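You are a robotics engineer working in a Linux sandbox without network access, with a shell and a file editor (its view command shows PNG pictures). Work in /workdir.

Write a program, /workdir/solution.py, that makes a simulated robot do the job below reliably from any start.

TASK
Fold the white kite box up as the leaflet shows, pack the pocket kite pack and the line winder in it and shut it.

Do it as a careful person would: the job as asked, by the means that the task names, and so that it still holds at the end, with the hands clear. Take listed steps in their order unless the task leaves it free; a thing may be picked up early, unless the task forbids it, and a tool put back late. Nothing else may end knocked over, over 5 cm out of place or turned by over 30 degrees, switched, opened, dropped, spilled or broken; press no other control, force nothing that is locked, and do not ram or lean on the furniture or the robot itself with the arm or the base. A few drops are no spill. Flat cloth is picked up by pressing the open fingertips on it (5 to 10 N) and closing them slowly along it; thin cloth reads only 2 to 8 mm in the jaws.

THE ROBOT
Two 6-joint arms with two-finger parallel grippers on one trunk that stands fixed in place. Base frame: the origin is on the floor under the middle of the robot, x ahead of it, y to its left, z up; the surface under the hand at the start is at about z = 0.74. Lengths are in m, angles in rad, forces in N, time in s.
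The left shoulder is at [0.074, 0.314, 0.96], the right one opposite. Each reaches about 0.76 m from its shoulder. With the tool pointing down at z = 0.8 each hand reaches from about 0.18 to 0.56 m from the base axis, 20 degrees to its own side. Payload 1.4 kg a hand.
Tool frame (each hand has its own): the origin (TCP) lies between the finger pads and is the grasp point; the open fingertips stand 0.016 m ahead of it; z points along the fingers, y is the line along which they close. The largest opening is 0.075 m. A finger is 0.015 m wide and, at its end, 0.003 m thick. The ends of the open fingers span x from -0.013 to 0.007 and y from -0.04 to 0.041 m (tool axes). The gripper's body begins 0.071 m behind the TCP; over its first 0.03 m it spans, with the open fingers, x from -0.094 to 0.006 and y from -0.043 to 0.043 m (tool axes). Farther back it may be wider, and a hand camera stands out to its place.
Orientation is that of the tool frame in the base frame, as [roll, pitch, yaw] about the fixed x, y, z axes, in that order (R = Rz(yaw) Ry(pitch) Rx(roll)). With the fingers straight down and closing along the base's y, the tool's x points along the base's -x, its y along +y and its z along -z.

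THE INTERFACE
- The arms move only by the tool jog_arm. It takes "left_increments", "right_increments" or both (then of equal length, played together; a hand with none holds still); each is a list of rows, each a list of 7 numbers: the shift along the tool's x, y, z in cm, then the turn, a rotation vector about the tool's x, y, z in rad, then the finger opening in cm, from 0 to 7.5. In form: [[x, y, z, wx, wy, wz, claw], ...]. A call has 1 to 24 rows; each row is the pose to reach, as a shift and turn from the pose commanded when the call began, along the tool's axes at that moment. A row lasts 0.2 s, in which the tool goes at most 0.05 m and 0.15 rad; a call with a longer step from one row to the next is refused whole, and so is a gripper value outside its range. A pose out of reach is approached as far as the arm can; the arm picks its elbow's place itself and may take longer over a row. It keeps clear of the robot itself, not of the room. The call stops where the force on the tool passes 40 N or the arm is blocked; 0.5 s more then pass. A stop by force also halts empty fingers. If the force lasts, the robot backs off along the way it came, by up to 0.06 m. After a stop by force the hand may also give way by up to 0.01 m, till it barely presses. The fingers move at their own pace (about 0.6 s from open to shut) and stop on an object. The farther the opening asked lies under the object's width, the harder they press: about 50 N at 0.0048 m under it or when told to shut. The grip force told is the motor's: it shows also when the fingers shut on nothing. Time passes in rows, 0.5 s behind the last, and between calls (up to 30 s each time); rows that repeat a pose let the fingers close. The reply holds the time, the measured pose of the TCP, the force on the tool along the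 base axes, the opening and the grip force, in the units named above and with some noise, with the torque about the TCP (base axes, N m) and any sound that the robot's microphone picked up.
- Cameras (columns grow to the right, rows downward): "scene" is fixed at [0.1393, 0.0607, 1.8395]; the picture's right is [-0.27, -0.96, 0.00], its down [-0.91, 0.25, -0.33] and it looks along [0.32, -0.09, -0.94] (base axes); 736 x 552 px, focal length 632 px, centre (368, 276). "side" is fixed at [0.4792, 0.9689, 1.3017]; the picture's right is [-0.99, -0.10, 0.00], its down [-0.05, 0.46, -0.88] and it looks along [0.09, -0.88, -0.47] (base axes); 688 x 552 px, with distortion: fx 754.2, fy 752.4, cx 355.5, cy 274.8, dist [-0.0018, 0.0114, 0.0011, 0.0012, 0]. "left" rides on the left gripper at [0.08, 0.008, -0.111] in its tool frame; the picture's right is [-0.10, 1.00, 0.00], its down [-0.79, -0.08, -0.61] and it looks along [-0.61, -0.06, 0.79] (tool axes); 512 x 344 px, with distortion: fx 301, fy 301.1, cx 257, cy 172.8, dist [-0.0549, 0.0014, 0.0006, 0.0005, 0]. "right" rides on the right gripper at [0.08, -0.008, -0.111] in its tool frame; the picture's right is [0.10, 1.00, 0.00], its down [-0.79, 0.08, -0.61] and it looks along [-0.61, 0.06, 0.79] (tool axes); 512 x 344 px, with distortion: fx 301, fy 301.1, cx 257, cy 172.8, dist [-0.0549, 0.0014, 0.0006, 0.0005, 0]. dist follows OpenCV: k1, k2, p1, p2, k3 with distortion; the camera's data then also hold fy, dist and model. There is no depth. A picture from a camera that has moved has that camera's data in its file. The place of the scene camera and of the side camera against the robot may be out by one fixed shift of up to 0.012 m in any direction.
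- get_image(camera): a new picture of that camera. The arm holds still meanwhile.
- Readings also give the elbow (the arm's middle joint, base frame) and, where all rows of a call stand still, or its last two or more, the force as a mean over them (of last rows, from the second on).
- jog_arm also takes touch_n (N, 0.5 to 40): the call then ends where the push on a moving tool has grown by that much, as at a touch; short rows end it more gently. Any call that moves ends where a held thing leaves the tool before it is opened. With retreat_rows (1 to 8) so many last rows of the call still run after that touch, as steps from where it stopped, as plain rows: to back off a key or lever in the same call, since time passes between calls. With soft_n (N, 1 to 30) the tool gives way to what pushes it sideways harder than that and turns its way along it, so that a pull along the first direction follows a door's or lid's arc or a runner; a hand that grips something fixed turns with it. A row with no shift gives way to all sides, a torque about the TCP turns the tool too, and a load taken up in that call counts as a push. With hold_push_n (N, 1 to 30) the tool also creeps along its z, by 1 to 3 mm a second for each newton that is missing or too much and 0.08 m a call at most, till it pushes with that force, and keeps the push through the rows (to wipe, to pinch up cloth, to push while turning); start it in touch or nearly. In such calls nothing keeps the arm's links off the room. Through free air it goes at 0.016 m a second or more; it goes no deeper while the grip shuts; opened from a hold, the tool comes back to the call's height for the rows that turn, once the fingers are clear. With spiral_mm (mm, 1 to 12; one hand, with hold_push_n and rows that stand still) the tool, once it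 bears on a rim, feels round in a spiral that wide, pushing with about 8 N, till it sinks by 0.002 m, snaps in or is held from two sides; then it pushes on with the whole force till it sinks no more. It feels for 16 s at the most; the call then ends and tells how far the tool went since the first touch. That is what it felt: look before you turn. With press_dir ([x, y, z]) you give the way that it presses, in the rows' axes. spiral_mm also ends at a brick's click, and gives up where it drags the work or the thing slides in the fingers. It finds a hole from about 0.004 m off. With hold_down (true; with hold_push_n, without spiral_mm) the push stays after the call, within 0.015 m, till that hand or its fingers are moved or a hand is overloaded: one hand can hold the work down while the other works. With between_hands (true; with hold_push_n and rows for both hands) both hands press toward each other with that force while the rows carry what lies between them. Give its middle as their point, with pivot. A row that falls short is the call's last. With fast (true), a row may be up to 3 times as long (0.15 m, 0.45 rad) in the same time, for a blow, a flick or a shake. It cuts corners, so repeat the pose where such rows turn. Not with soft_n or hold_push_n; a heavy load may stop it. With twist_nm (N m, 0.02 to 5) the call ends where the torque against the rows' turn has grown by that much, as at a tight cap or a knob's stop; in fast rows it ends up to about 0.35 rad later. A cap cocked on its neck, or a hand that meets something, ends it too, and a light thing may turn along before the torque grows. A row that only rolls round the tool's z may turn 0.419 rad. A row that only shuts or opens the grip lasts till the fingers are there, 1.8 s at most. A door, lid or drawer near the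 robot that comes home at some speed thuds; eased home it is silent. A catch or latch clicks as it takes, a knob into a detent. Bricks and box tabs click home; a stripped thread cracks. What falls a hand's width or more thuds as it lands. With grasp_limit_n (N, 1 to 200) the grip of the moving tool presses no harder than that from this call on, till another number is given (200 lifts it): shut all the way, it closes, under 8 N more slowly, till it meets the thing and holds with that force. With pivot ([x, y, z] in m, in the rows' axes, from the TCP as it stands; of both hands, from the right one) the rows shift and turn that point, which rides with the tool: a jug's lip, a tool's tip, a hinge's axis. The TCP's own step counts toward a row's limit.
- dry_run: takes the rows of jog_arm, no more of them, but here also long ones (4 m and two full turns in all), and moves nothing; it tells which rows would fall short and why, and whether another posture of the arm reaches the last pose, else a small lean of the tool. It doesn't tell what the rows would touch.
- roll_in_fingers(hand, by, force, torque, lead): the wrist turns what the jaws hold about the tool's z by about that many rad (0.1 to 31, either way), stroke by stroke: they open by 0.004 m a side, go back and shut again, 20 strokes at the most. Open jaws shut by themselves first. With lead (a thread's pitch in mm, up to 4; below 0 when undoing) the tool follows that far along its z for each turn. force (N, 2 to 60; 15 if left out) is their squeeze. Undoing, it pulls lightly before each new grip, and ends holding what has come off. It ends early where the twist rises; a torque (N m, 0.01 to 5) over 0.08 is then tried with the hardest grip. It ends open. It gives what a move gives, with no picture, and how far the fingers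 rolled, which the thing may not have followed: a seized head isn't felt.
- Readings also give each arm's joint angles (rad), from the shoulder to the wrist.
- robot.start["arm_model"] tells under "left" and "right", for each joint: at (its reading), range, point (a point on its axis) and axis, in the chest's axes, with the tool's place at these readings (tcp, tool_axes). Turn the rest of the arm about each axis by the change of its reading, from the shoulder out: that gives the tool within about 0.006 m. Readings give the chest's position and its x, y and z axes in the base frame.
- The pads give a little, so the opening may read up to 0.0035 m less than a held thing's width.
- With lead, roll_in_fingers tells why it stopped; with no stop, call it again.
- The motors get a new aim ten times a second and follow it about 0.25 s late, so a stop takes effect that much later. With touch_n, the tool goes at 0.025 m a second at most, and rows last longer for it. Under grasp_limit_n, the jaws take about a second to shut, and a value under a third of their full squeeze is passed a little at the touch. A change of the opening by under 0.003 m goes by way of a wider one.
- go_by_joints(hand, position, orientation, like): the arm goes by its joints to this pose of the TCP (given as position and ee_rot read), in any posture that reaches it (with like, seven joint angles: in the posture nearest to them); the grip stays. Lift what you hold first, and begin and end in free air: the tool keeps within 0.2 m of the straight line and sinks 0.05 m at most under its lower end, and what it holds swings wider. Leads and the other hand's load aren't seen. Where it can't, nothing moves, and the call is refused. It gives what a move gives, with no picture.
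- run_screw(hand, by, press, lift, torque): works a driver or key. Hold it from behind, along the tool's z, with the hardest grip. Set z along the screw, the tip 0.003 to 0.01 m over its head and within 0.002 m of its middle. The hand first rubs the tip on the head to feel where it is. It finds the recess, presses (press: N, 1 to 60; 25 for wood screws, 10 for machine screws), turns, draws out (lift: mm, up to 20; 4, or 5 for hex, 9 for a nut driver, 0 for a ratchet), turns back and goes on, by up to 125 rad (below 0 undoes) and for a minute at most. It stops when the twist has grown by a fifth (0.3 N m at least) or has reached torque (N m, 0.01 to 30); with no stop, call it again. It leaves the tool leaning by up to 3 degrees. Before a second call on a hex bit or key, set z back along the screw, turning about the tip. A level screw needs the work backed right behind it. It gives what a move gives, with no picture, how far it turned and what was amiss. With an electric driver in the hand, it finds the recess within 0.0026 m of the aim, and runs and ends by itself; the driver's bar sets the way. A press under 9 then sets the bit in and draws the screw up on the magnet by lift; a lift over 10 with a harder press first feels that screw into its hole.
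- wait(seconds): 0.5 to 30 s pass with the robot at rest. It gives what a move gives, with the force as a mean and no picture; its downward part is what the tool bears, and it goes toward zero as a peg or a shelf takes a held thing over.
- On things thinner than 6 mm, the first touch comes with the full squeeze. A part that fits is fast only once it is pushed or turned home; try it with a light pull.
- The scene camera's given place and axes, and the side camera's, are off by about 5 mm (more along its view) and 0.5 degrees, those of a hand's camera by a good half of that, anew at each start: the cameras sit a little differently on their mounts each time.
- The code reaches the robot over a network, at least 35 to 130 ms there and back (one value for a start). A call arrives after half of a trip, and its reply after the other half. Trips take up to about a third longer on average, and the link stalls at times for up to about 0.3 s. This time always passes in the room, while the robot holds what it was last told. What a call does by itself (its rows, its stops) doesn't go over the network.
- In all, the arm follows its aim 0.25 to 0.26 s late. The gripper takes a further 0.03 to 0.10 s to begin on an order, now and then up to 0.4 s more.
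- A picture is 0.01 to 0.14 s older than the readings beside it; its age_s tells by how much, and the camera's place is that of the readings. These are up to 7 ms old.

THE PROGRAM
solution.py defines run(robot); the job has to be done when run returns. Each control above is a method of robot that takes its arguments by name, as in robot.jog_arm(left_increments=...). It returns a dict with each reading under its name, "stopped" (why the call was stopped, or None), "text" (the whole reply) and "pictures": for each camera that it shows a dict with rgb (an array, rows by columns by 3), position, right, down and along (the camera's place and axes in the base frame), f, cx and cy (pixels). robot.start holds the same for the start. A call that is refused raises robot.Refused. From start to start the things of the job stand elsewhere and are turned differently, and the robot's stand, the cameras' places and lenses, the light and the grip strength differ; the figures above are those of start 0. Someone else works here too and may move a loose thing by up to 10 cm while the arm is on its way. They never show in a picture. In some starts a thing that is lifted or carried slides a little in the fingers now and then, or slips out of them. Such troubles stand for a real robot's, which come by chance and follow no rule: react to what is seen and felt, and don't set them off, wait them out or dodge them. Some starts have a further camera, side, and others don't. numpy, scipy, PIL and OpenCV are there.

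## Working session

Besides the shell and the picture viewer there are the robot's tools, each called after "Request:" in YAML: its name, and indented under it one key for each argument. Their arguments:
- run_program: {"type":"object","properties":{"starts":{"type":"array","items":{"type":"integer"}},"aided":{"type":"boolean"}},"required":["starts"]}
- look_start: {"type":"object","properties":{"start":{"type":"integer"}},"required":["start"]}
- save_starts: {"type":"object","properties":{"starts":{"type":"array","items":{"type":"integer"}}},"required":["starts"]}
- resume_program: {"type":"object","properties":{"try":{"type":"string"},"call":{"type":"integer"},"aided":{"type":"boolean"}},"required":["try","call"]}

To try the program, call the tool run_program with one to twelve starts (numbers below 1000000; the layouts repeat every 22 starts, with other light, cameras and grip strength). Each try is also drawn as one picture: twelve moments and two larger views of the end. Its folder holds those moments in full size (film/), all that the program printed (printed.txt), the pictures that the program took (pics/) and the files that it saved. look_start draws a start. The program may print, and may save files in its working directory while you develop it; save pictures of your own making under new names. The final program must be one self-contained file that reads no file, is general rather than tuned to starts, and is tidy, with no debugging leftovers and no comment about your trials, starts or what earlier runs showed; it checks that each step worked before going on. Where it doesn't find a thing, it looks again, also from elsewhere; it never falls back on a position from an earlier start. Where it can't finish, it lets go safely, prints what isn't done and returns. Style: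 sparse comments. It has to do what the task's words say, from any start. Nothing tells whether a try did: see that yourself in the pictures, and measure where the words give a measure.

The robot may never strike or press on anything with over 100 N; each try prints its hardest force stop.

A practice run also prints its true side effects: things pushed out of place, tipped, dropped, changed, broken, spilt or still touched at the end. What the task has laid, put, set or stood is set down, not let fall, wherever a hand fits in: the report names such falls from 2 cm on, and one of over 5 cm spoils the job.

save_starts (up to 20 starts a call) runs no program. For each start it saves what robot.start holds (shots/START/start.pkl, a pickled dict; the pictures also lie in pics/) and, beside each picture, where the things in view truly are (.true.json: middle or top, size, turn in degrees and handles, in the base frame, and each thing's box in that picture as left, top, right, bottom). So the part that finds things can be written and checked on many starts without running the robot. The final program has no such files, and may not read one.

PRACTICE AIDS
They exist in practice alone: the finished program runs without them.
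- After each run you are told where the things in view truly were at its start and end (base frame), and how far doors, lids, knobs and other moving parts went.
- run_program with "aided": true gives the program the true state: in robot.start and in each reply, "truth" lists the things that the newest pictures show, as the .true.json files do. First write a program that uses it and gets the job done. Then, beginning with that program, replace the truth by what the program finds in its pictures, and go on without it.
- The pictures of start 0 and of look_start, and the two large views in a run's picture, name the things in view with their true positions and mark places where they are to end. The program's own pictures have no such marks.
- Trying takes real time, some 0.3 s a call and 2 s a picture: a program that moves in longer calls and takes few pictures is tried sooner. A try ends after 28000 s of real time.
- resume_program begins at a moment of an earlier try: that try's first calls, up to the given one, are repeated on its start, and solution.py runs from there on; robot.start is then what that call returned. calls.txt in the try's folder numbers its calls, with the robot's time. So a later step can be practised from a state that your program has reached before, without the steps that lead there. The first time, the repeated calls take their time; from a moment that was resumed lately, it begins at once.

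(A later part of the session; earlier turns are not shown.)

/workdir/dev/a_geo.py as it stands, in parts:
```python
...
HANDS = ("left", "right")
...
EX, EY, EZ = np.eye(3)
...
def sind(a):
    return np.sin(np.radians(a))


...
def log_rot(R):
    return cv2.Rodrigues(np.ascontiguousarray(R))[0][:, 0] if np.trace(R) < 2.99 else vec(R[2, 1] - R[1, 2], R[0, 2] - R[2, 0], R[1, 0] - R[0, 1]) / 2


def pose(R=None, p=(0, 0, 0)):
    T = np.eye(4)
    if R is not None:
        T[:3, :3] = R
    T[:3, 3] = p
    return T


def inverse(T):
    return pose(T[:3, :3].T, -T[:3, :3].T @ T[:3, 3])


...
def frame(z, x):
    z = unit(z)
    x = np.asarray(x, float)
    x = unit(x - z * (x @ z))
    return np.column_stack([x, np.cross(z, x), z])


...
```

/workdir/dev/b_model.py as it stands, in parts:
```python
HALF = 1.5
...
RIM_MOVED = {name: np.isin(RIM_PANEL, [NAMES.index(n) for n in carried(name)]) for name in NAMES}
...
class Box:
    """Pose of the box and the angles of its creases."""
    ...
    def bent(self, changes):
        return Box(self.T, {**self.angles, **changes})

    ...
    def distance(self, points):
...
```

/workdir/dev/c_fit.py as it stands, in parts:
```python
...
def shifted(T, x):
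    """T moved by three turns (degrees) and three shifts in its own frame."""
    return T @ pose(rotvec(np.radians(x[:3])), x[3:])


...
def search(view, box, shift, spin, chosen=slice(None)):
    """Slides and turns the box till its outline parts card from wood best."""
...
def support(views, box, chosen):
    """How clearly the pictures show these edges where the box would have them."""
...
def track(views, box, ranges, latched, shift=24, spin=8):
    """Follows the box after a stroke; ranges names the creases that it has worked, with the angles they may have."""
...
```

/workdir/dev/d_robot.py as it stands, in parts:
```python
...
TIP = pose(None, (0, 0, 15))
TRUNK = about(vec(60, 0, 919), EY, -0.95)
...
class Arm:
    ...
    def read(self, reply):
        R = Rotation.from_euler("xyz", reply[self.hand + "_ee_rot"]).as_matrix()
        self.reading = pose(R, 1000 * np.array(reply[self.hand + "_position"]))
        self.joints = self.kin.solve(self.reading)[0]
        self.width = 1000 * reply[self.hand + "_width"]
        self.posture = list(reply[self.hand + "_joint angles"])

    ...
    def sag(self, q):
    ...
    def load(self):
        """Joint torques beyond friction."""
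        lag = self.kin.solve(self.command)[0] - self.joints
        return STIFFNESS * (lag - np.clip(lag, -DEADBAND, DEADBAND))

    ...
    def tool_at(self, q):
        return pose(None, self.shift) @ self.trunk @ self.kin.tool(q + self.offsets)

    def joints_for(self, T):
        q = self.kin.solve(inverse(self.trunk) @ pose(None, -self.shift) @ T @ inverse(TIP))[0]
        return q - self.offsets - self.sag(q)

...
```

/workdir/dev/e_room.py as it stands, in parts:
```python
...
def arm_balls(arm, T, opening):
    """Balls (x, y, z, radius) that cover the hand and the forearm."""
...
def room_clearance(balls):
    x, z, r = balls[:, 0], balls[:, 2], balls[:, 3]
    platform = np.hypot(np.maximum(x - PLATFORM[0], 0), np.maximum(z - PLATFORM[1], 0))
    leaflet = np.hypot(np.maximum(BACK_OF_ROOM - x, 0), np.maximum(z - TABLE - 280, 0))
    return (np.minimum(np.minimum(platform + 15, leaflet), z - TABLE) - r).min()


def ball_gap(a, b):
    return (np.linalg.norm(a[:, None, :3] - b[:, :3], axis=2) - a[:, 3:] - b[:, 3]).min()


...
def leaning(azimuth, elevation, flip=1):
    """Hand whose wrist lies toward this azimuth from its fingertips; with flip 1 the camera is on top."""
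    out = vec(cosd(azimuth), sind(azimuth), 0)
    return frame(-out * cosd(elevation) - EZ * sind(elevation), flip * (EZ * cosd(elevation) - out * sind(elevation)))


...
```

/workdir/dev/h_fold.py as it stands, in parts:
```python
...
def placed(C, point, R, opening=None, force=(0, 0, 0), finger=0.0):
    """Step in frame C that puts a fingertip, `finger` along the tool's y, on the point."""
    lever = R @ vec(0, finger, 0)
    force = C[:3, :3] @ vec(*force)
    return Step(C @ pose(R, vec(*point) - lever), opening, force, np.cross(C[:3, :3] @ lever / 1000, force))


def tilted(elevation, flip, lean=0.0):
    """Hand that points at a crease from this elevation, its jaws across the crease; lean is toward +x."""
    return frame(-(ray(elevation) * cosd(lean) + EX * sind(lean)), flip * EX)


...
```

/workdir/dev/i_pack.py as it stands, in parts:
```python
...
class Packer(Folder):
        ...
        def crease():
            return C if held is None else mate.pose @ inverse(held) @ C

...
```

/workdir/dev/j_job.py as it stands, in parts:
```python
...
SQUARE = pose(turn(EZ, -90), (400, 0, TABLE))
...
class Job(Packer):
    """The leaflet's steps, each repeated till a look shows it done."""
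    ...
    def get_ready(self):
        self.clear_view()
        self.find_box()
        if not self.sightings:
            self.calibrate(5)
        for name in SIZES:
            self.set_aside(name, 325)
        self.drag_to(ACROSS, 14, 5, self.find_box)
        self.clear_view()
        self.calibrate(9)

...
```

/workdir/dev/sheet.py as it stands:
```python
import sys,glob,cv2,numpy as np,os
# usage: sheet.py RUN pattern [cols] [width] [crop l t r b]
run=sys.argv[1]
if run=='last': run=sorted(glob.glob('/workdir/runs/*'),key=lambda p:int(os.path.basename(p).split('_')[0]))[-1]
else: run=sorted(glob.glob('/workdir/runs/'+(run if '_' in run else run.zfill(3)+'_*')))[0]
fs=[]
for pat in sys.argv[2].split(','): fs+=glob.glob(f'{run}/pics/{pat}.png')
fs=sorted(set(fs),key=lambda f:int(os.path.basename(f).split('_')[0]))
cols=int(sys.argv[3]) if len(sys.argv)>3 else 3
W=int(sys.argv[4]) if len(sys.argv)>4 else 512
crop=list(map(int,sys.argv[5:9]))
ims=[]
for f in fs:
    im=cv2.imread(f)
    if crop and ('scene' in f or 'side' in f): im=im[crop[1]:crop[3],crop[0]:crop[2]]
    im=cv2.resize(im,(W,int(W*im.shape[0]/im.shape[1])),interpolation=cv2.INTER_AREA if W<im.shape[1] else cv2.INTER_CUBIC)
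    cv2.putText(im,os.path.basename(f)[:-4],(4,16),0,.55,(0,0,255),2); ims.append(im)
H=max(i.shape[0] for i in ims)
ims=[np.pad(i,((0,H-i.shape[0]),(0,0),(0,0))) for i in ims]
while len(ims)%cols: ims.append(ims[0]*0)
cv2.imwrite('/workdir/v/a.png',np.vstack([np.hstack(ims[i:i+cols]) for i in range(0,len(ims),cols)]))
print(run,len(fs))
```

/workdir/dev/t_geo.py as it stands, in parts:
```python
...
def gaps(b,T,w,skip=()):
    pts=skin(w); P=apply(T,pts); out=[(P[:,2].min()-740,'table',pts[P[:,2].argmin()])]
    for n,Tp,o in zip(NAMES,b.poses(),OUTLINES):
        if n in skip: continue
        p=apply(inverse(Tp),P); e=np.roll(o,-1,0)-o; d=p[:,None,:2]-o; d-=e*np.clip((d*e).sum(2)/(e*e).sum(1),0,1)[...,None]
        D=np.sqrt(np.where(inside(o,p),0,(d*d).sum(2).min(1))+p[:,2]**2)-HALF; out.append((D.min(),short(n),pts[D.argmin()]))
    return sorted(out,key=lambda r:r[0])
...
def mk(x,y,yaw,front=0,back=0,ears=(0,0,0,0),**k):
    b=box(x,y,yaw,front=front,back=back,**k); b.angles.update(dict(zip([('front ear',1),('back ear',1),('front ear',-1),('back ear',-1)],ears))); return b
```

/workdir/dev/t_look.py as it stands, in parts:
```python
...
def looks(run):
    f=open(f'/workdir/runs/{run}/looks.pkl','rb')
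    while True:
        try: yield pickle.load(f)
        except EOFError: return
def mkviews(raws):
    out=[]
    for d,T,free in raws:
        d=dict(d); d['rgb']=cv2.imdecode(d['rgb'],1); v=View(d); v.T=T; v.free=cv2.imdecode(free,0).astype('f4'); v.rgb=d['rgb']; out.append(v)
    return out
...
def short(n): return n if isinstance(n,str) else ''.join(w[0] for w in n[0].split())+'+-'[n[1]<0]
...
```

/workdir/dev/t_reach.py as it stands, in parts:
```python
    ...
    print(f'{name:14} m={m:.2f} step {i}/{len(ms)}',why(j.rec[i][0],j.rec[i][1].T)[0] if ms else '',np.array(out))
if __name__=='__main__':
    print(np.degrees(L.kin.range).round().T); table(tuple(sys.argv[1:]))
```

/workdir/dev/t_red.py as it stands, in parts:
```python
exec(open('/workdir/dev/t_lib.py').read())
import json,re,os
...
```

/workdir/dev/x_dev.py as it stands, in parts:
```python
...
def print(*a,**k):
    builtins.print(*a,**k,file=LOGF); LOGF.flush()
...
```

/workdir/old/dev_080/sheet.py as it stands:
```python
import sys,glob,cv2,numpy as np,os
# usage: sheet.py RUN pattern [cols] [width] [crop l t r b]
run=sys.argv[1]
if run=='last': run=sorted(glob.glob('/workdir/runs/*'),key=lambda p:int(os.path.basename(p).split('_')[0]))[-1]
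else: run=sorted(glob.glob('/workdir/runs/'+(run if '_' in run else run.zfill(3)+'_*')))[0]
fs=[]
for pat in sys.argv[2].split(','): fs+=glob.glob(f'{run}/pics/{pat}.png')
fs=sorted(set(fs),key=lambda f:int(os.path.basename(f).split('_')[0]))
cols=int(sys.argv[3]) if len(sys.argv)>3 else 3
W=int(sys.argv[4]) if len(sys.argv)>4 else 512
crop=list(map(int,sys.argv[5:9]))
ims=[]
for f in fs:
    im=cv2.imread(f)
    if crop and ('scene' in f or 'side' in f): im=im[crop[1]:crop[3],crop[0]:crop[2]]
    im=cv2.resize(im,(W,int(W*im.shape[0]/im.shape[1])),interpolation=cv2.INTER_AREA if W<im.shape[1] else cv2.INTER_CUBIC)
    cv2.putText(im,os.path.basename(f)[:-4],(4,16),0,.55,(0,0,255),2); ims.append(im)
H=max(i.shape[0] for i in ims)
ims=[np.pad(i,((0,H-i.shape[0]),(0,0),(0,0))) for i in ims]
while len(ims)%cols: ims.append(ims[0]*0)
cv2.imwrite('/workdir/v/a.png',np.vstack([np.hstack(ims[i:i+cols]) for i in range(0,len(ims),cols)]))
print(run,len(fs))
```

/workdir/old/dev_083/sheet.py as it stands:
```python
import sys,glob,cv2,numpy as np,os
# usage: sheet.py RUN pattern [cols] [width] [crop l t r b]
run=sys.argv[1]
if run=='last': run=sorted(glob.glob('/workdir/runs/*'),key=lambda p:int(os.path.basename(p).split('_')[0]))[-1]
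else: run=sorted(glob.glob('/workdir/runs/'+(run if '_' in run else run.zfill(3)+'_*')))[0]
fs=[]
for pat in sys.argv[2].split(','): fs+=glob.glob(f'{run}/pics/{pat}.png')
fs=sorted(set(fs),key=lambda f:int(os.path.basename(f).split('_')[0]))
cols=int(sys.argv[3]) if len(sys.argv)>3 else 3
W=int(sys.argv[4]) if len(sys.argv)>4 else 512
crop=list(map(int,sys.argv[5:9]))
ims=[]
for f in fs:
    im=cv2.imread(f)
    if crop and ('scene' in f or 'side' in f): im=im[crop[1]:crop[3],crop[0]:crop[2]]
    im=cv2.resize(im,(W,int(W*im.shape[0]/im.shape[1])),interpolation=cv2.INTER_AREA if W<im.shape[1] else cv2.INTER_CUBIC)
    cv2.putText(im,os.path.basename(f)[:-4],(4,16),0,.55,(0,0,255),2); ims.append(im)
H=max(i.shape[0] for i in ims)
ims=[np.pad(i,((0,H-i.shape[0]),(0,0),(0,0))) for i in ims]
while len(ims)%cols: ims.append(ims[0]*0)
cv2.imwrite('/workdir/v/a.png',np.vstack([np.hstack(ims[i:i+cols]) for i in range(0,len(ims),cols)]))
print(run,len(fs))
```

```bash
cd /workdir && sed -n '326,330p;697,703p' runs/083_start122/calls.txt; grep -E "NOTE (120|328|701) " runs/083_start122/log.txt | cut -c1-200; cat runs/083_start122/printed.txt | head; ls runs/083_start122/pics | grep png | awk -F_ '$1>310 && $1<380' | tr '\n' ' '; ls runs/083_start113/pics | grep png | awk -F_ '$1>440 && $1<490' | tr '\n' ' '; grep -E "^[0-9]+ cal" runs/083_start*/log.txt | cut -c1-150
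```

```text
326 680.3 s jog_arm
327 685.0 s jog_arm
328 687.5 s jog_arm
329 689.3 s jog_arm
330 691.6 s jog_arm
697 1349.7 s get_image
698 1352.0 s jog_arm
699 1353.4 s jog_arm
700 1355.4 s jog_arm
701 1357.3 s jog_arm
702 1358.1 s jog_arm
703 1358.9 s go_by_joints
  NOTE 120 scoop:1131 stopped in row 8 (left hand): the force on the tool passed its limit at 40 N (the readings are from after the 
  NOTE 328 crease_top:1329 stopped in row 9 (right hand): the force on the tool passed its limit at 40 N (the readings are from after the
  NOTE 701 travel:881 stopped in row 6 (right hand): the force on the tool passed its limit at 40 N (the readings are from after the
321_scene.png 322_left.png 323_right.png 342_scene.png 343_left.png 344_right.png 359_scene.png 360_left.png 361_right.png 375_scene.png 376_side.png 444_scene.png 445_left.png 446_right.png 447_scene.png 450_scene.png 452_left.png 459_left.png 466_scene.png 467_left.png 468_right.png 469_scene.png 472_scene.png 474_right.png 481_right.png 488_scene.png 489_left.png runs/083_start112/log.txt:34 cal 11 16 [501, 173] -176 e[-6, -4]-0  [ 0.   0.3  0.7  1.   1.4 -1.3]
runs/083_start112/log.txt:99 cal 30 61 [442, 94] 164 e[-6, -2]-1  [ 0.   0.3  0.8  1.7  2.  -1.6]
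runs/083_start113/log.txt:34 cal 11 18 [471, -64] -148 e[-6, 4]+1  [ 0.  -0.1  1.3 -0.7  0.1  0. ]
runs/083_start113/log.txt:117 cal 29 83 [429, 77] 163 e[-8, 4]+1  [-0.1 -0.1  1.2 -0.4  0.2 -1.8]
runs/083_start114/log.txt:36 cal 11 24 [513, 78] 20 e[2, -5]-0  [-0.  -0.1 -0.9 -1.9 -2.9  1.4]
runs/083_start114/log.txt:139 cal 30 96 [426, 88] 157 e[1, -4]-0  [ 0.1 -0.1 -0.8 -2.3 -2.8  0.2]
runs/083_start115/log.txt:33 cal 11 22 [469, -62] 14 e[-1, 1]+0  [-0.2  0.   0.2  2.7 -2.1 -2.6]
runs/083_start115/log.txt:123 cal 30 75 [425, 83] 158 e[-1, 2]+0  [ 0.  -0.   0.1  2.6 -1.7 -2.6]
runs/083_start116/log.txt:35 cal 11 17 [448, -10] -98 e[-1, -1]-0  [ 0.1  0.   0.6  5.7 -1.7 -0.4]
runs/083_start116/log.txt:115 cal 30 100 [425, 89] 163 e[0, -3]-0  [ 0.2  0.1  0.3  6.7 -2.2 -2.3]
runs/083_start117/log.txt:35 cal 11 24 [418, 80] -43 e[-8, 1]+0  [-0.  -0.1  1.5 -3.2  0.1  0.2]
runs/083_start117/log.txt:146 cal 30 86 [432, 87] 163 e[-9, 1]-0  [ 0.1 -0.2  1.5 -3.   0.7 -1.4]
runs/083_start118/log.txt:34 cal 11 22 [460, -92] -180 e[-1, -4]+0  [-0.  -0.1 -0.8 -1.2 -2.6  0.6]
runs/083_start118/log.txt:108 cal 30 88 [425, 83] 161 e[0, -3]-0  [-0.2 -0.  -0.6 -2.3 -2.4  0.1]
runs/083_start119/log.txt:34 cal 11 29 [503, 64] 177 e[-2, 0]-0  [ 0.1 -0.   0.8  3.3  1.  -1.6]
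runs/083_start119/log.txt:109 cal 30 98 [439, 77] 163 e[-3, 1]-0  [ 0.1 -0.1  0.8  3.7  1.6 -1.3]
runs/083_start120/log.txt:34 cal 11 19 [371, 7] -63 e[0, -4]-0  [ 0.1 -0.1  0.9 -3.2  0.1  0.5]
runs/083_start120/log.txt:139 cal 30 60 [424, 93] 163 e[1, -4]-1  [ 0.1 -0.1  1.  -3.5  0.3  0.4]
runs/083_start121/log.txt:33 cal 11 13 [427, 127] -88 e[-4, 1]+1  [-0.  -0.1  0.6  1.7  2.3  0.4]
runs/083_start121/log.txt:129 cal 29 52 [426, 85] 163 e[-5, 2]+1  [ 0.1 -0.   0.4  1.5  3.8 -1. ]
runs/083_start122/log.txt:36 cal 11 36 [419, 295] -152 e[-4, 3]+0  [-0.2 -0.   3.5 -1.1 -5.   3. ]
runs/083_start122/log.txt:111 cal 30 180 [430, 89] 163 e[-6, 5]-0  [-0.1  0.4  3.6 -1.  -3.3  1.4]
runs/083_start123/log.txt:35 cal 11 15 [485, 25] 130 e[-5, -3]+0  [ 0.1 -0.1  0.4 -0.   1.  -3.7]
runs/083_start123/log.txt:114 cal 30 66 [440, 83] 158 e[-5, -1]-1  [ 0.1 -0.   0.5  0.   1.3 -3.1]
```

```bash
cd /workdir && for f in runs/07[0-9]_start*/log.txt runs/08*/log.txt; do s=${f#*start}; s=${s%%/*}; l=$(grep -E "^[0-9]+ cal (2[0-9]|30|19)" $f | tail -1); [ -n "$l" ] && echo "$((s%22)) $s $(echo $l | cut -d' ' -f3-4,8-)"; done | sort -n -k1 -k2 | uniq | awk '{k=$1; c[k]=c[k]" "$2":"$4} END{for(k in c) print k, c[k]}' | sort -n | cut -c1-120; grep -hE "^[0-9]+ cal" runs/082_start100/log.txt runs/074_start34/log.txt runs/076_start56/log.txt runs/070_start12/log.txt 2>/dev/null | cut -c1-130; python3 - <<'E'
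import pickle,numpy as np
np.set_printoptions(precision=1,suppress=True,linewidth=150)
for r in ('083_start122','082_start100','083_start121','083_start116'):
    d=pickle.load(open(f'runs/{r}/state1.pkl','rb'))
    print(r,[np.degrees(a['offsets']) for a in d['arms'].values()],d['cams'])
    print({k:np.round(v,3).tolist() for k,v in d['start'].items() if k.startswith('chest')})
E
```

```text
0  0:122 0:123 0:124 0:133 22:115 110:95
1  1:58 23:57 111:74 111:75
2  2:67 46:68 112:61
3  3:76 25:98 47:93 113:83
4  4:78 26:73 114:96
5  5:57 5:59 5:61 5:63 27:57 115:75
6  6:86 28:94 116:100
7  7:92 29:94 117:86
8  8:76 8:77 8:82 30:74 118:88
9  9:60 31:78 119:98
10  10:80 32:78 120:60
11  33:67 121:52
12  34:182 34:187 56:170 100:181 100:187 122:180
13  13:60 35:60 101:78 101:80 123:66
14  14:72 36:67 102:69
15  15:78 37:65 103:76
16  16:97 38:77 104:93
17  17:64 39:65 105:59
18  18:64 18:65 18:68 18:70 40:74 106:61
19  19:70 41:84 107:79
20  20:139 42:115 108:120 108:120
21  21:72 21:76 43:84 109:67
35 cal 11 44 [419, 295] -152 e[-6, 8]+0  [-0.3  0.1  4.3 -1.  -0.3  1.6]
110 cal 30 181 [432, 84] 162 e[-6, 8]+0  [-0.1  0.4  3.9 -2.2  0.5  0.7]
35 cal 11 46 [419, 295] -152 e[0, 2]-0  [-0.3  0.1  3.4  2.7 -2.   4.3]
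100 cal 30 187 [428, 92] 163 e[-2, 2]-0  [-0.1  0.5  3.1  1.9 -1.2  2.3]
36 cal 11 42 [419, 295] -152 e[-3, 6]+0  [-0.2  0.1  4.3  1.7 -1.9  1.9]
110 cal 30 170 [430, 84] 162 e[-4, 6]+0  [ 0.   0.5  3.8  0.7 -1.   1.6]
083_start122 [array([ 4.6, -0.7,  0.2, -4.4,  3.7, -1.1]), array([-3. ,  0.3, -0.3,  4.9,  1. ,  0.5])] {'scene': array([ 0.2, -0.3,  0.2, -3.4, -1.3,  9.4]), 'right': array([-0.2,  0.1,  0.1,  1.4, -0.6, 10.9]), 'left': array([ 0.5, -0.2, -0.1,  0.6, -1. ,  3.1])}
{'chest position': [0.0, -0.0, 0.96], 'chest axes': [[1.0, -0.0, 0.0], [0.0, 1.0, 0.0], [0.0, 0.0, 1.0]]}
082_start100 [array([ 4.8, -0.5, -0.1, -4.1,  3.8, -1.4]), array([-3.1,  0.3, -0.2,  4.8,  1. ,  1.5])] {'scene': array([-0.2, -0.2,  0.1,  3.5, -2.2,  1.4]), 'right': array([-0.3, -0. ,  0. , -1.1, -0.7,  2.9]), 'left': array([ 0.2, -0.3, -0.3,  3. , -2.9,  0.4])}
{'chest position': [0.0, 0.0, 0.96], 'chest axes': [[1.0, -0.0, 0.0], [0.0, 1.0, 0.0], [0.0, 0.0, 1.0]]}
083_start121 [array([-0.8,  0.2,  0.4, -0.2, -3.2,  2.3]), array([ 0.1,  0.1, -0.1,  1. ,  1.2, -4.8])] {'scene': array([-0.1,  0.2, -0.1,  1.6,  8.1,  5. ]), 'right': array([ 0.2, -0.1, -0.1, -2. , -1. ,  2.1]), 'left': array([-0.1, -0.1, -0.1,  0.4, -2.2,  0.8])}
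{'chest position': [-0.0, 0.0, 0.96], 'chest axes': [[1.0, 0.0, 0.0], [0.0, 1.0, 0.0], [0.0, 0.0, 1.0]]}
083_start116 [array([ 0.1, -0.1,  0.2,  0.7, -0. ,  3.9]), array([-0.3, -0.2,  0.2,  1.7, -0. , -1.5])] {'scene': array([ 0.3,  0.5,  0.1,  6.7, -4.5, 11.2]), 'right': array([ 0. , -0.3, -0.3, -0.4,  1.8,  7.9]), 'left': array([ 0.1, -0.1, -0.1,  0.5, -1.4, -1.3])}
{'chest position': [0.0, -0.0, 0.96], 'chest axes': [[1.0, -0.0, 0.0], [0.0, 1.0, 0.0], [0.0, 0.0, 1.0]]}
```

```bash
cd /workdir && cat dev/a_geo.py | sed -n '/class Kinematics/,$p' | head -70; cat > dev/t_cal9.py <<'E'
exec(open('/workdir/dev/t_lib.py').read())
def load(r):
    d=pickle.load(open(f'/workdir/runs/{r}/state1.pkl','rb'))
    class Rb: start=d['start']
    j=Job(Rb()); j.sightings=d['extra']['sightings']; j.places=d['extra']['places']; j.box=Box(*d['box']); return j
def solve(self,extra):
    arms, cameras = list(self.arms.values()), list(self.cameras.values())
    base = np.concatenate([(0.15, 0.15, 2.5, 6, 6, 1.5), np.full(12, 2.5)] + [c.spread for c in cameras]+ [(3, 30, 30)] * len(self.places))
    E={'shift':[8]*6,'gain':[.6]*12,'sag':[.5]*12,'tilt':[.5]*4}
    spread=np.concatenate([base]+[E[k] for k in extra]); middle = pose(None, (0, 0, 919)); n=len(base)
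    q0={a.hand:np.mean([s[1] for s in self.sightings if s[0]==a.hand],0) for a in arms}
    sags=[None if q is None else self.arms[name].sag(q) for name,q,*_ in self.sightings]
    def misses(x):
        P={}; i=n
        for k in extra: P[k]=x[i:i+len(E[k])].reshape(2,-1); i+=len(E[k])
        trunk, *parts = x[:18 + 6 * len(cameras)].reshape(-1, 6)
        for k,(arm, part) in enumerate(zip(arms, parts)):
            arm.offsets, arm.trunk = np.radians(part), shifted(middle, trunk) @ inverse(middle) @ TRUNK
            arm.shift=P['shift'][k] if 'shift' in P else np.zeros(3)
            if 'tilt' in P:
                m=pose(None,arm.kin.points[0]); arm.trunk=arm.trunk@shifted(m,np.r_[P['tilt'][k],0,0,0,0])@inverse(m)
        for camera, part in zip(cameras, parts[2:]): camera.error = part.copy()
        places=[shifted(T, np.r_[0, 0, d, 0]) for T, d in zip(self.places, x[18 + 6 * len(cameras):n].reshape(-1, 3))]
        out=[x/spread]
        for (name, q, place, seen, weight),sg in zip(self.sightings,sags):
            camera = self.cameras[name]
            if q is not None:
                k=arms.index(camera.arm)
                if 'gain' in P: q=q+np.radians(P['gain'][k])*(q-q0[name])
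                if 'sag' in P: q=q+P['sag'][k]*sg
            D = inverse(places[place] @ seen) @ (camera.mount if q is None else camera.arm.tool_at(q) @ camera.mount)
            out.append(weight @ np.r_[np.degrees(log_rot(D[:3, :3])), D[:3, 3]])
        return np.concatenate(out)
    r=least_squares(misses, np.zeros(len(spread)), loss="soft_l1", f_scale=2, x_scale=spread, ftol=1e-4)
    return r,n
if __name__=='__main__':
  for r in ('083_start122','081_start110','082_start108','083_start121'):
    j=load(r)
    for extra in ((),('shift',),('tilt',),('gain',),('sag',)):
        res,n=solve(j,extra); print(r[-3:],extra,round(res.cost),res.x[:6].round(1),res.x[n:].round(1))
E
time python3 dev/t_cal9.py
```

```text
class Kinematics:
    """Forward and inverse kinematics of one arm, from robot.start["arm_model"]."""
    JOINTS = [0, 1, 3, 4, 5, 6]

    def __init__(self, start, hand):
        model = start["arm_model"][hand]
        chest = 1000 * np.array(start["chest position"])
        self.side = SIDE[hand]
        self.range = np.array(model["range"])[self.JOINTS]
        self.points, self.axes = [], []
        T = np.eye(4)
        for j in self.JOINTS:
            point, axis = 1000 * np.array(model["point"][j]) + chest, unit(model["axis"][j])
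            self.points.append(apply(T, point))
            self.axes.append(np.round(T[:3, :3] @ axis))
            T = T @ about(point, axis, -np.degrees(model["at"][j]))
        home = T @ pose(np.array(model["tool_axes"]).T, 1000 * np.array(model["tcp"]) + chest)
        self.home = pose(np.round(home[:3, :3]), home[:3, 3])
        self.wrist = vec(self.points[5][0], self.points[4][1], self.points[4][2])
        self.wrist_in_tool = apply(inverse(self.home), self.wrist)

    def links(self, q):
        T, out = np.eye(4), []
        for point, axis, angle in zip(self.points, self.axes, q):
            T = T @ about(point, axis, np.degrees(angle))
            out.append(T)
        return out

    def tool(self, q):
        return self.links(q)[-1] @ self.home

    def solve(self, T):
        """Joint angles of the elbow-up posture and their least distance to a limit (rad)."""
        base, shoulder, elbow, pitch = self.points[:4]
        w = apply(T, self.wrist_in_tool) - vec(base[0], base[1], shoulder[2])
        yaw = np.arctan2(w[1], w[0])
        R = rotvec(-yaw * EZ) @ T[:3, :3]
        q5 = np.arccos(np.clip(-self.side * R[1, 2], -1, 1))
        slope = np.arctan2(R[0, 2], R[2, 2]) % (2 * np.pi)
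        rest = (rotvec(slope * EY) @ rotvec(q5 * self.axes[4])).T @ R @ self.home[:3, :3].T
        q6 = np.arctan2(rest[0, 2], rest[0, 0])
        upper, fore, last = elbow - shoulder, pitch - elbow, self.wrist[2] - pitch[2]
        r = np.hypot(w[0], w[1]) - (shoulder[0] - base[0]) - last * np.sin(slope)
        h = w[2] - last * np.cos(slope)
        a, b = upper[2], np.hypot(fore[0], fore[2])
        c = (r * r + h * h - a * a - b * b) / (2 * a * b)
        bend = np.arccos(np.clip(c, -1, 1))
        q2 = np.arctan2(r, h) - np.arctan2(b * np.sin(bend), a + b * np.cos(bend))
        q3 = bend - np.arctan2(fore[0], fore[2])
        q = vec(yaw * self.axes[0][2], q2, q3, slope - q2 - q3, q5, q6)
        stretch = bend - 0.25 if c < 1 else -0.25 - (c - 1)
        return q, min(np.min(q - self.range[:, 0]), np.min(self.range[:, 1] - q), stretch)
122 () 180 [-0.1  0.4  3.6 -1.  -3.3  1.4] []
122 ('shift',) 108 [-0.3  0.3  2.1 -0.8 -2.4 -0. ] [-9.2 -3.7  6.4  7.1 -0.6 -7.2]
122 ('tilt',) 101 [ 0.5  0.   3.6 -1.1 -3.4 -0.1] [-1.1 -0.2 -0.8  0.8]
122 ('gain',) 119 [-0.2  0.3  3.3 -1.2 -3.5  1.1] [-0.1  0.3 -0.1 -0.1  0.3  0.1 -0.2 -0.3  0.2  0.2 -0.4 -0. ]
122 ('sag',) 126 [-0.2  0.3  3.5 -1.2 -3.6  1.2] [ 0.   0.6 -0.9 -0.2 -0.6 -0.  -0.  -1.1 -0.5  0.   0.9  0. ]
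110 () 95 [ 0.2  0.4  1.1  1.8 -1.2 -2.3] []
110 ('shift',) 77 [ 0.3  0.3  0.8  1.7 -1.  -0.1] [-0.3  1.6 -3.8  3.3 -3.4 -0.2]
110 ('tilt',) 72 [ 0.1  0.   1.1  1.8 -1.2 -2.8] [ 0.   0.3  0.7 -0.1]
110 ('gain',) 79 [ 0.2  0.5  1.1  2.1 -1.1 -2.5] [-0.1 -0.2 -0.2 -0.1 -0.   0.   0.1 -0.1 -0.4 -0.2  0.3  0. ]
110 ('sag',) 84 [ 0.2  0.4  1.1  1.9 -1.1 -2.2] [ 0.  -0.3 -0.2 -0.2 -0.   0.   0.   0.1 -0.  -0.3 -0.6  0. ]
108 () 120 [-0.   0.1 -2.1 -1.7 -0.5 -2.7] []
108 ('shift',) 84 [ 0.1  0.  -1.3 -1.  -0.6 -0.1] [ 3.1  2.4 -5.1 -5.1 -3.5  0.6]
108 ('tilt',) 104 [-0.3  0.1 -2.1 -1.7 -0.5 -1.6] [0.7 0.5 0.2 0.1]
108 ('gain',) 87 [ 0.  -0.1 -1.9 -0.9 -0.3 -3. ] [-0.1 -0.4 -0.3 -0.  -0.4  0.1  0.1 -0.1 -0.5 -0.2 -0.3  0. ]
108 ('sag',) 96 [ 0.   0.  -2.  -1.3 -0.4 -3.2] [ 0.  -0.6  0.2 -0.3  0.6  0.   0.   0.3 -0.4 -0.4  0.3  0. ]
121 () 52 [ 0.1 -0.   0.4  1.5  3.8 -1. ] []
121 ('shift',) 52 [ 0.1 -0.1  0.6  1.2  3.  -0.1] [ 2.1  2.7 -1.1  0.1  2.6 -0.8]
121 ('tilt',) 50 [ 0.   0.   0.4  1.5  3.9 -0.9] [ 0.1 -0.2  0.   0.1]
121 ('gain',) 46 [ 0.1 -0.   0.3  1.7  3.8 -1.2] [ 0.1 -0.1 -0.2 -0.1  0.   0.  -0.1 -0.2 -0.2 -0.1  0.   0. ]
121 ('sag',) 51 [ 0.1 -0.   0.4  1.5  3.9 -1. ] [-0.  -0.2  0.  -0.2 -0.2  0.  -0.  -0.1  0.  -0.  -0.1  0. ]
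real	1m0.942s
user	1m26.772s
sys	0m0.140s
```

```bash
cd /workdir && cat > dev/t_cal10.py <<'E'
import os; os.environ['OMP_NUM_THREADS']='1'; os.environ['OPENBLAS_NUM_THREADS']='1'
src=open('/workdir/dev/t_cal9.py').read().split("if __name__")[0].replace("'tilt':[.5]*4}","'tilt':[.5]*4,'s4':[4]*6,'z':[5]*2}").replace("arm.shift=P['shift'][k] if 'shift' in P else np.zeros(3)","arm.shift=P['shift'][k] if 'shift' in P else P['s4'][k] if 's4' in P else P['z'][k]*EZ if 'z' in P else np.zeros(3)").replace("    return r,n","    misses(r.x); return r,n")
exec(src)
import re
from multiprocessing import Pool
VAR=((),('s4',),('shift',),('z',),('s4','gain'))
def one(r):
    t=open(f'/workdir/runs/{r}/log.txt').read(); C={}
    m=re.search(r' rolled [^\n]*\n(?:[^\n]*\n)?\s+r tip \[\s*(\S+)\s+(\S+)\s+(\S+)\s*\] aim \[37.3',t)
    if m: C['right']=float(m[3])
    m=re.search(r' pressed [^\n]*\n\s+l tip \[\s*(\S+)\s+(\S+)\s+(\S+)\s*\]',t)
    if m: C['left']=float(m[3])
    if not C: return None
    j=load(r); out=[]; Q={}
    for v in VAR:
        res,n=solve(j,v); row=[res.cost]
        for h in HANDS:
            a=j.arms[h]; b=Box(SQUARE)
            T=placed(b.crease(("outer", -1), -8), (0, -56, HALF + 3), tilted(74, -1, -24)).T if h=='right' else placed(b.T, (-90.5, -22, 65), leaning(180, 58)).T
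            if h not in Q: Q[h]=a.joints_for(T)+a.sag(a.joints_for(T))
            row.append(C.get(h,np.nan)+(a.tool_at(Q[h])@TIP-T)[2,3])
        out.append(row)
    return r,np.array(out)
runs=[p.split('/')[-2] for p in sorted(glob.glob('/workdir/runs/08[13]_start*/state1.pkl')+glob.glob('/workdir/runs/082_start100/state1.pkl'))]
R=[x for x in Pool(2).map(one,runs) if x]
A=np.array([x[1] for x in R]); print(len(A))
for i,v in enumerate(VAR): print(v,'cost',A[:,i,0].mean().round(),'left',np.nanmean(A[:,i,1]).round(1),np.nanstd(A[:,i,1]).round(2),'right',np.nanmean(A[:,i,2]).round(1),np.nanstd(A[:,i,2]).round(2))
for r,a in R: print(r[-3:],a[:,1].round(1),a[:,2].round(1))
E
time timeout 560 python3 dev/t_cal10.py
```

```text
22
() cost 87.0 left 63.7 1.33 right 7.9 1.04
('s4',) cost 73.0 left 63.8 1.39 right 7.8 1.03
('shift',) cost 72.0 left 63.8 1.39 right 7.8 1.03
('z',) cost 78.0 left 63.7 1.42 right 7.8 1.06
('s4', 'gain') cost 65.0 left 63.5 1.18 right 7.6 0.92
101 [nan nan nan nan nan] [7.1 7.2 7.1 7.1 9.5]
102 [65.1 64.9 64.9 65.  64.6] [9.3 9.2 9.3 9.3 8.6]
103 [64.7 65.1 65.1 65.  64.7] [7.9 7.8 7.8 7.7 7.7]
104 [62.7 62.3 62.3 62.3 62.1] [10.1 10.4 10.4 10.5  8.5]
105 [65.2 64.9 64.9 65.1 65. ] [7.7 7.7 7.7 7.7 7.5]
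106 [63.1 63.2 63.2 63.2 62.6] [7.6 7.6 7.6 7.6 8. ]
107 [61.2 61.2 61.2 61.1 62.1] [8.1 8.1 8.1 8.1 7.6]
109 [65.2 65.5 65.5 65.4 64.9] [7.5 7.5 7.5 7.4 6.7]
110 [63.  62.9 62.9 62.6 63.3] [6.9 7.  7.  6.9 7.2]
100 [63.2 63.6 63.6 63.9 62.5] [8.9 7.3 7.3 7.9 6.5]
112 [nan nan nan nan nan] [6.4 6.2 6.2 6.2 5.7]
113 [nan nan nan nan nan] [7.9 7.8 7.8 8.  8. ]
114 [nan nan nan nan nan] [8.4 8.7 8.7 8.6 7.5]
115 [nan nan nan nan nan] [7.7 7.7 7.7 7.7 7.3]
116 [nan nan nan nan nan] [6.  6.1 6.1 6.  7.2]
117 [nan nan nan nan nan] [8.1 7.7 7.7 7.8 8.4]
118 [nan nan nan nan nan] [10.   9.9  9.9 10.   9.2]
119 [nan nan nan nan nan] [7.9 7.8 7.8 7.9 8.5]
120 [nan nan nan nan nan] [8.1 8.1 8.1 8.2 7.7]
121 [nan nan nan nan nan] [7.8 7.8 7.8 7.8 6.7]
122 [nan nan nan nan nan] [8.8 7.4 7.4 7.7 6.3]
123 [nan nan nan nan nan] [6.3 6.3 6.3 6.3 6.7]
real	4m20.733s
user	8m17.812s
sys	0m0.452s
```

```bash
cd /workdir && cat > /tmp/g.py <<'E'
exec(open('/workdir/dev/t_geo.py').read())
b=mk(400,0,-90,84.5,86,(90,90,90,90),lid=0)
for s in (1,-1): b.angles.update({('outer',s):89.5,('top',s):82,('inner',s):97.5})
for arm,v,lean,h,w in ((R,-24,-6,17,38),(L,28,16,19,45)):
  for op in (w,w+9):
    T=placed(b.T,(0,v,h-9+22*abs(sind(lean))),tilted(90+lean,-arm.side)).T
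    B=arm_balls(arm,T,op)
    print(arm.hand,op,[f'{n}:{d:.0f}@{p.round().astype(int).tolist()}' for d,n,p in gaps(b,T,op)[:4]],(b.distance(B[18:,:3])-B[18:,3]).round(),room_clearance(B[12:]).round(),ball_gap(B,arm_balls(L if arm is R else R,pose(frame(-EZ,-EX),(230,-560*arm.side,970)),0)).round())
E
python3 /tmp/g.py; for r in 083_start113 083_start120 083_start121 083_start114; do grep -E "in box \(|take |find nder" runs/$r/log.txt | tail -3 | cut -c1-120; done
```

```text
right 38 ['base:5@[-7, -22, 0]', 'table:8@[-7, -22, 0]', 'front:9@[-41, 33, -49]', 'i-:27@[-81, -43, -84]'] [ 38.  33.  43.  59.   4.  15.  42.  88. 135. 183. 235.] 89.0 390.0
right 47 ['base:5@[-7, -26, 0]', 'front:5@[-41, 37, -49]', 'table:8@[-7, -26, 0]', 't-:27@[-81, -48, -84]'] [ 38.  33.  43.  59.   4.  15.  42.  88. 135. 183. 235.] 89.0 390.0
left 45 ['back:4@[-7, 26, 0]', 'base:6@[-7, -26, 0]', 'lid:9@[-56, 46, -70]', 'table:9@[-7, -26, 0]'] [ 42.  51.  41.  60.  23.  40.  68. 115. 162. 211. 265.] 87.0 385.0
left 54 ['back:-0@[-7, 30, 0]', 'base:5@[-7, -30, 0]', 'lid:5@[-56, 50, -70]', 'table:8@[-7, -30, 0]'] [ 42.  51.  41.  60.  23.  40.  68. 115. 162. 211. 265.] 87.0 385.0
432 find nder [486, -392] -122 ([492, -402, 748], -121.0, 0)
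438 take True 37.3 ([492, -402, 748], -121.0, 0)
    in box ([-4, 32, 12], 0, 0) ([-4, -25, 11], 1, 0)
463 find nder [388, -364] 106 ([394, -364, 748], 105.0, 0)
469 take True 37.3 ([394, -364, 748], 105.0, 0)
    in box ([-1, 32, 12], -180, 0) ([-4, -26, 11], 1, 0)
477 find nder [492, -360] -89 ([495, -368, 748], 90.0, 0)
483 take True 37.4 ([495, -368, 748], 90.0, 0)
    in box ([-3, 32, 12], -180, 0) ([-5, -25, 11], 179, 0)
486 find nder [492, -362] -56 ([495, -364, 748], 124.0, 0)
492 take True 37.1 ([495, -364, 748], 124.0, 0)
    in box ([-2, 32, 12], 0, 0) ([0, -25, 11], 1, 0)
```

```bash
cd /workdir; awk '/state8 /{p=1} /state9 /{p=0} p' runs/083_start123/log.txt | cut -c1-150; awk '/state4 /{p=1} /state5 /{p=0} p' runs/083_start121/log.txt | cut -c1-130;  awk '/state10 /{p=1} /state11 /{p=0} p' runs/083_start120/log.txt | cut -c1-130; grep -h "take False" runs/0[78]*/log.txt | grep -v "493, -363" | head; grep -h -E "^ +[0-9]+ gap|creased" runs/083*/log.txt | sed -E 's/\[.*\] -?[0-9]+//; s/(front|back|lid|[fb]e[+-])=-?[0-9]+ ?//g; s/^ *[0-9]+ +//; s/creased//; s/gap w/w/; s/clicks /c/; s/ +/ /g' | tr '\n' '|'
```

```text
== state8 at call 435: fold the left side wall (cpu 27)
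    slid in box pack 0.13 [13. 21. 22.] 88
436 find pack [249, 650] 62 ([427, 367, 749], -148.0, 0)
447 find pack [424, 364] 32 ([427, 367, 749], -148.0, 0)
454 take False 74.4 ([427, 367, 749], -148.0, 0)
460 pack [409, 2] -88 e[-5, -1]-1  F86 B85 q0.71
    slid in box pack 0.13 [34. 20. 22.] 89
461 find pack [246, 648] 62 ([444, 438, 749], -144.0, 0)
472 find pack [440, 433] 36 ([444, 438, 749], -144.0, 0)
478 take True 45.0 ([444, 438, 749], -144.0, 0)
    slid -3 score 0.64
491 pack [409, 2] -88 e[-4, -2]-1  F86 B85 q0.69
    slid in box pack 0.91 [-2. 27. 22.] -1
    in box ([-1, 26, 12], -180, 0) ([369, 72, 8], 152, 0)
== state4 at call 228: turn the box (cpu 21)
246 fold_ears [404, -2] -91 e[-4, 2]+1 fe+=89(-91) be+=87 F81 B69 q0.79
  TRACKFAIL fe+
260 fold_ears [404, -2] -91 e[-4, 2]+1 fe+=96(-97) F80 B69 q0.79
  TRACKFAIL fe+
274 fold_ears [404, -2] -91 e[-4, 2]+1 fe+=98(-99) F80 B69 q0.78
  TRACKFAIL fe+
288 fold_ears [404, -2] -91 e[-4, 2]+1 fe+=101 F80 B69 q0.77
306 fold_ears [404, -2] -91 e[-4, 1]+1 fe-=89 be-=85 F80 B67 q0.73
== state10 at call 482: pack the line winder (cpu 33)
494 bring_to [401, 4] -89 e[0, -2]+0  F83 B85 q0.65
515 fold_flaps [402, 2] -88 e[0, -3]-0 w+=92 F83 B85 q0.63
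536 fold_flaps [399, 3] -88 e[0, -3]-0 lid=1(+2) w-=93 F83 B85 q0.62
561 fold_flaps [399, 2] -87 e[1, -2]-1 lid=-0(+3) tuck=67 F84 B81 q0.60
393 take False 73.7 ([493, -376, 748], 64.0, 0)
404 take False 74.0 ([493, -376, 748], 64.0, 0)
415 take False 74.1 ([493, -376, 748], 64.0, 0)
426 take False 74.4 ([493, -376, 748], 64.0, 0)
446 take False 73.7 ([493, -376, 748], 64.0, 0)
457 take False 74.1 ([493, -376, 748], 64.0, 0)
468 take False 73.7 ([493, -376, 748], 64.0, 0)
479 take False 74.1 ([493, -376, 748], 64.0, 0)
402 take False 74.6 ([399, -467, 748], 33.0, 0)
410 take False 74.6 ([399, -467, 748], 33.0, 0)
 o+=22 t+=82 i+=14|w 9.2 c2 z 24| o-=24 t-=83 i-=10|w 9.6 c2 z 24| o+=30 t+=78 i+=8|w 9.9 c2 z 11| o-=25 i-=9|w 11.6 c2 z 22| o+=30 t+=78 i+=8|w 9.6 c2 z 19| o-=26 t-=80 i-=11|w 9.6 c2 z 15| o+=28 t+=83 i+=5|w 9.6 c2 z 18| o-=31 t-=77 i-=9|w 9.6 c2 z 13| o+=27 t+=80 i+=9|w 9.8 c2 z 15| o-=24 t-=82 i-=12|w 9.0 c2 z 11| o+=29 t+=80 i+=8|w 9.5 c2 z 17| o-=22 t-=85 i-=10|w 10.9 c2 z 12| o+=31 t+=77 i+=9|w 11.9 c2 z 23| o-=32 t-=77 i-=7|w 9.4 c2 z 22| o+=30 t+=78 i+=9|w 10.9 c2 z 27| o-=31 t-=77 i-=9|w 9.5 c2 z 21| o+=22 t+=83 i+=11|w 10.9 c2 z 17| o-=31 t-=77 i-=9|w 9.2 c2 z 22| o+=29 t+=81 i+=6|w 11.9 c2 z 24| o-=32 t-=78 i-=7|w 10.5 c2 z 16| o+=91 t+=18 i+=-2|w 7.3 c0 z 11|w 7.2 c0 z 9|w 9.4 c2 z 19| o-=27 t-=83|w 9.4 c2 z 25| o+=27 t+=80 i+=10|w 11.2 c2 z 11| o-=29 t-=79 i-=9|w 9.3 c2 z 18|
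```

```bash
cd /workdir && python3 dev/t_look.py 083_start121 246; cp v/a.png v/b.png; ls runs/083_start123/pics | grep png | awk -F_ '$1>452 && $1<485' | tr '\n' ' '; grep -l "399, -467" runs/0[78]*/log.txt; grep -h " find " runs/07[3-9]*/log.txt runs/08*/log.txt | python3 -c "
import sys,re
n=0
for l in sys.stdin:
    v=list(map(int,re.findall(r'-?\d+',l)[1:6])); n+=1
    if len(v)==5 and abs(v[0]-v[3])+abs(v[1]-v[4])>30: print(l.strip())
print(n)"
```

```text
0.7867924528301887 {'front': (81, None), 'back': (69, None), 'lid': (3, None), 'tuck': (-2, None), 'fe+': (-2, 89.1), 'be+': (88, 86.9), 'fe-': (-13, -11.9)}
475_scene.png 476_left.png 477_right.png 478_scene.png 480_left.png runs/070_start14/log.txt
runs/074_start36/log.txt
runs/081_start102/log.txt
407 find pack [270, 520] 91 ([497, 375, 749], -87.0, 0)
56 find nder [407, 554] 90 ([449, -365, 748], 27.0, 0)
379 find pack [284, 606] 36 ([525, 366, 749], 16.0, 0)
436 find pack [249, 650] 62 ([427, 367, 749], -148.0, 0)
461 find pack [246, 648] 62 ([444, 438, 749], -144.0, 0)
347
```

View /workdir/v/b.png

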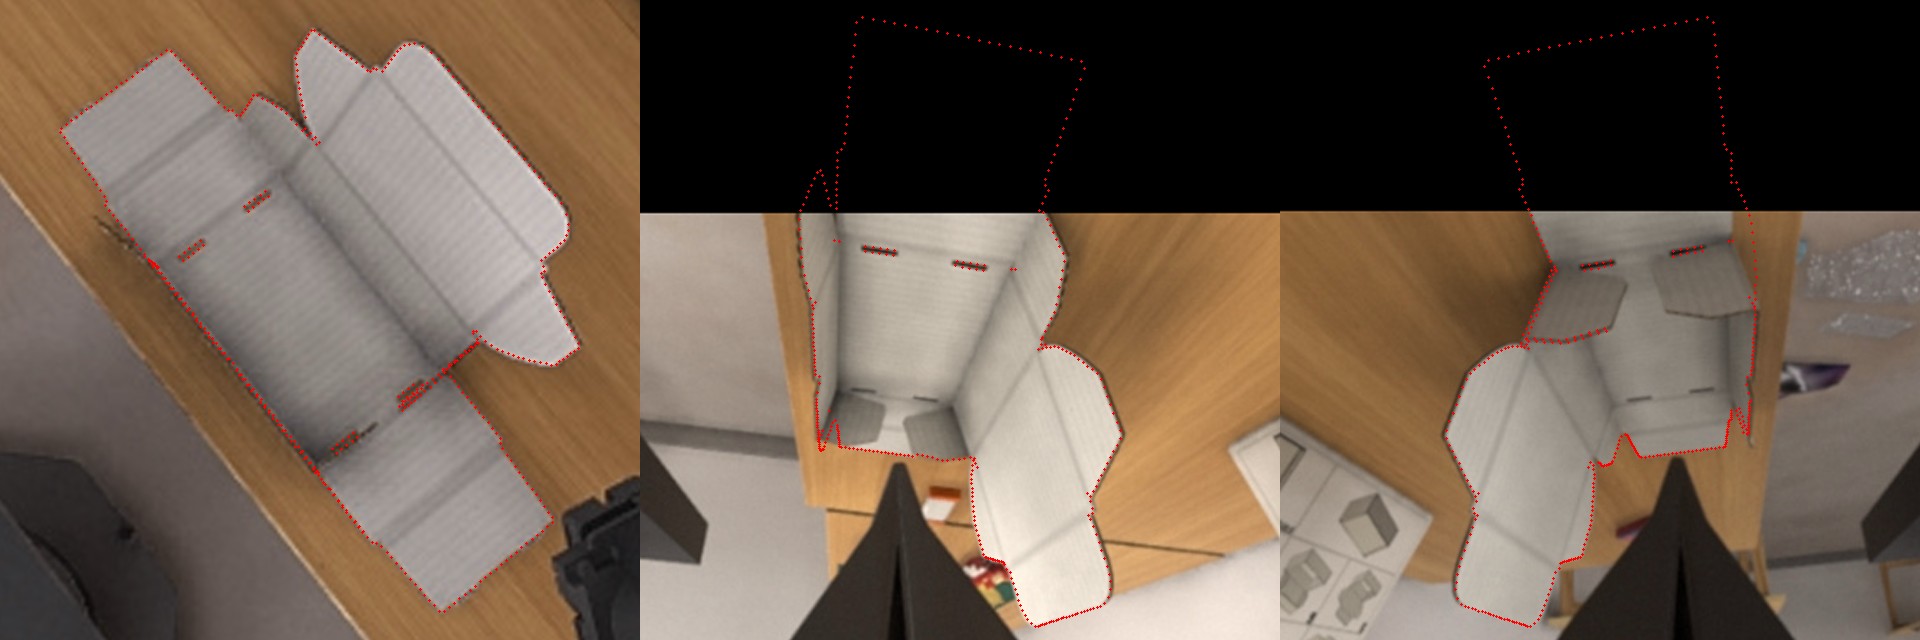

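```bash
cd /workdir && cat > dev/t_ear.py <<'E'
import os; os.environ['OMP_NUM_THREADS']='1'; os.environ['OPENBLAS_NUM_THREADS']='1'
exec(open('/workdir/dev/t_look.py').read().split("if __name__")[0])
from multiprocessing import Pool
cv2.setNumThreads(1)
def one(r):
    out=[]; n=0
    for call,raws,prior,ranges,tr in looks(r):
        if not any(isinstance(k,tuple) and 'ear' in k[0] and v[0]<0 for k,v in ranges.items()): continue
        n+=1
        if n>2: break
        views=mkviews(raws); b,q=track(views,Box(*prior),{k:v for k,v in ranges.items() if isinstance(k,str)},set())
        for name in [(w,s) for w in ('front ear','back ear') for s in (1,-1)]:
            if name not in tr['fresh']: continue
            t=tr['angles'][name]; A=np.arange(-20,108,4.); sc=np.array([support(views,b.bent({name:a}),RIM_MOVED[name]) for a in A])
            lo,hi=sc[A<60].max(),sc[A>76].max()
            out.append((r[-7:],call,short(name),round(t),round(hi-lo,1),A[A<60][sc[A<60].argmax()]))
    return out
runs=[p.split('/')[-2] for p in sorted(glob.glob('/workdir/runs/08[13]_start*/looks.pkl')+glob.glob('/workdir/runs/076_start*/looks.pkl'))]
R=sum(Pool(2).map(one,runs),[])
for kind,f,sg in (('folded',lambda x:x[3]>76,1),('flat',lambda x:x[3]<30,-1)):
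    r=sorted(filter(f,R),key=lambda x:sg*x[4]); print(kind,len(r),np.percentile([x[4] for x in r],(5,25,50,75,95))); [print('  ',*x) for x in r[:7]]
E
time timeout 500 python3 dev/t_ear.py; python3 dev/sheet.py 083_start123 '478_scene,480_left' 2 700
```

```text
folded 202 [10.51 18.3  27.   36.15 43.89]
   tart107 241 fe+ 86 5.8 -8.0
   start43 274 fe- 87 6.7 -12.0
   tart119 244 fe- 87 7.2 -8.0
   tart107 259 fe+ 86 7.5 8.0
   tart119 244 fe+ 87 7.5 -8.0
   tart119 226 fe+ 87 8.6 -8.0
   tart109 260 fe+ 88 9.3 8.0
flat 70 [-49.54 -44.   -39.15 -28.02 -20.78]
   start56 231 fe- -13 -15.7 -12.0
   start38 258 fe- -13 -17.9 -8.0
   tart109 260 fe- -12 -20.1 -8.0
   tart110 220 fe- -12 -20.6 -12.0
   tart112 216 fe- -11 -21.0 -8.0
   start43 256 fe- -12 -23.2 -8.0
   tart113 238 fe- -13 -24.4 -12.0
/workdir/runs/083_start123 2
real	0m45.062s
user	1m23.188s
sys	0m0.361s
```

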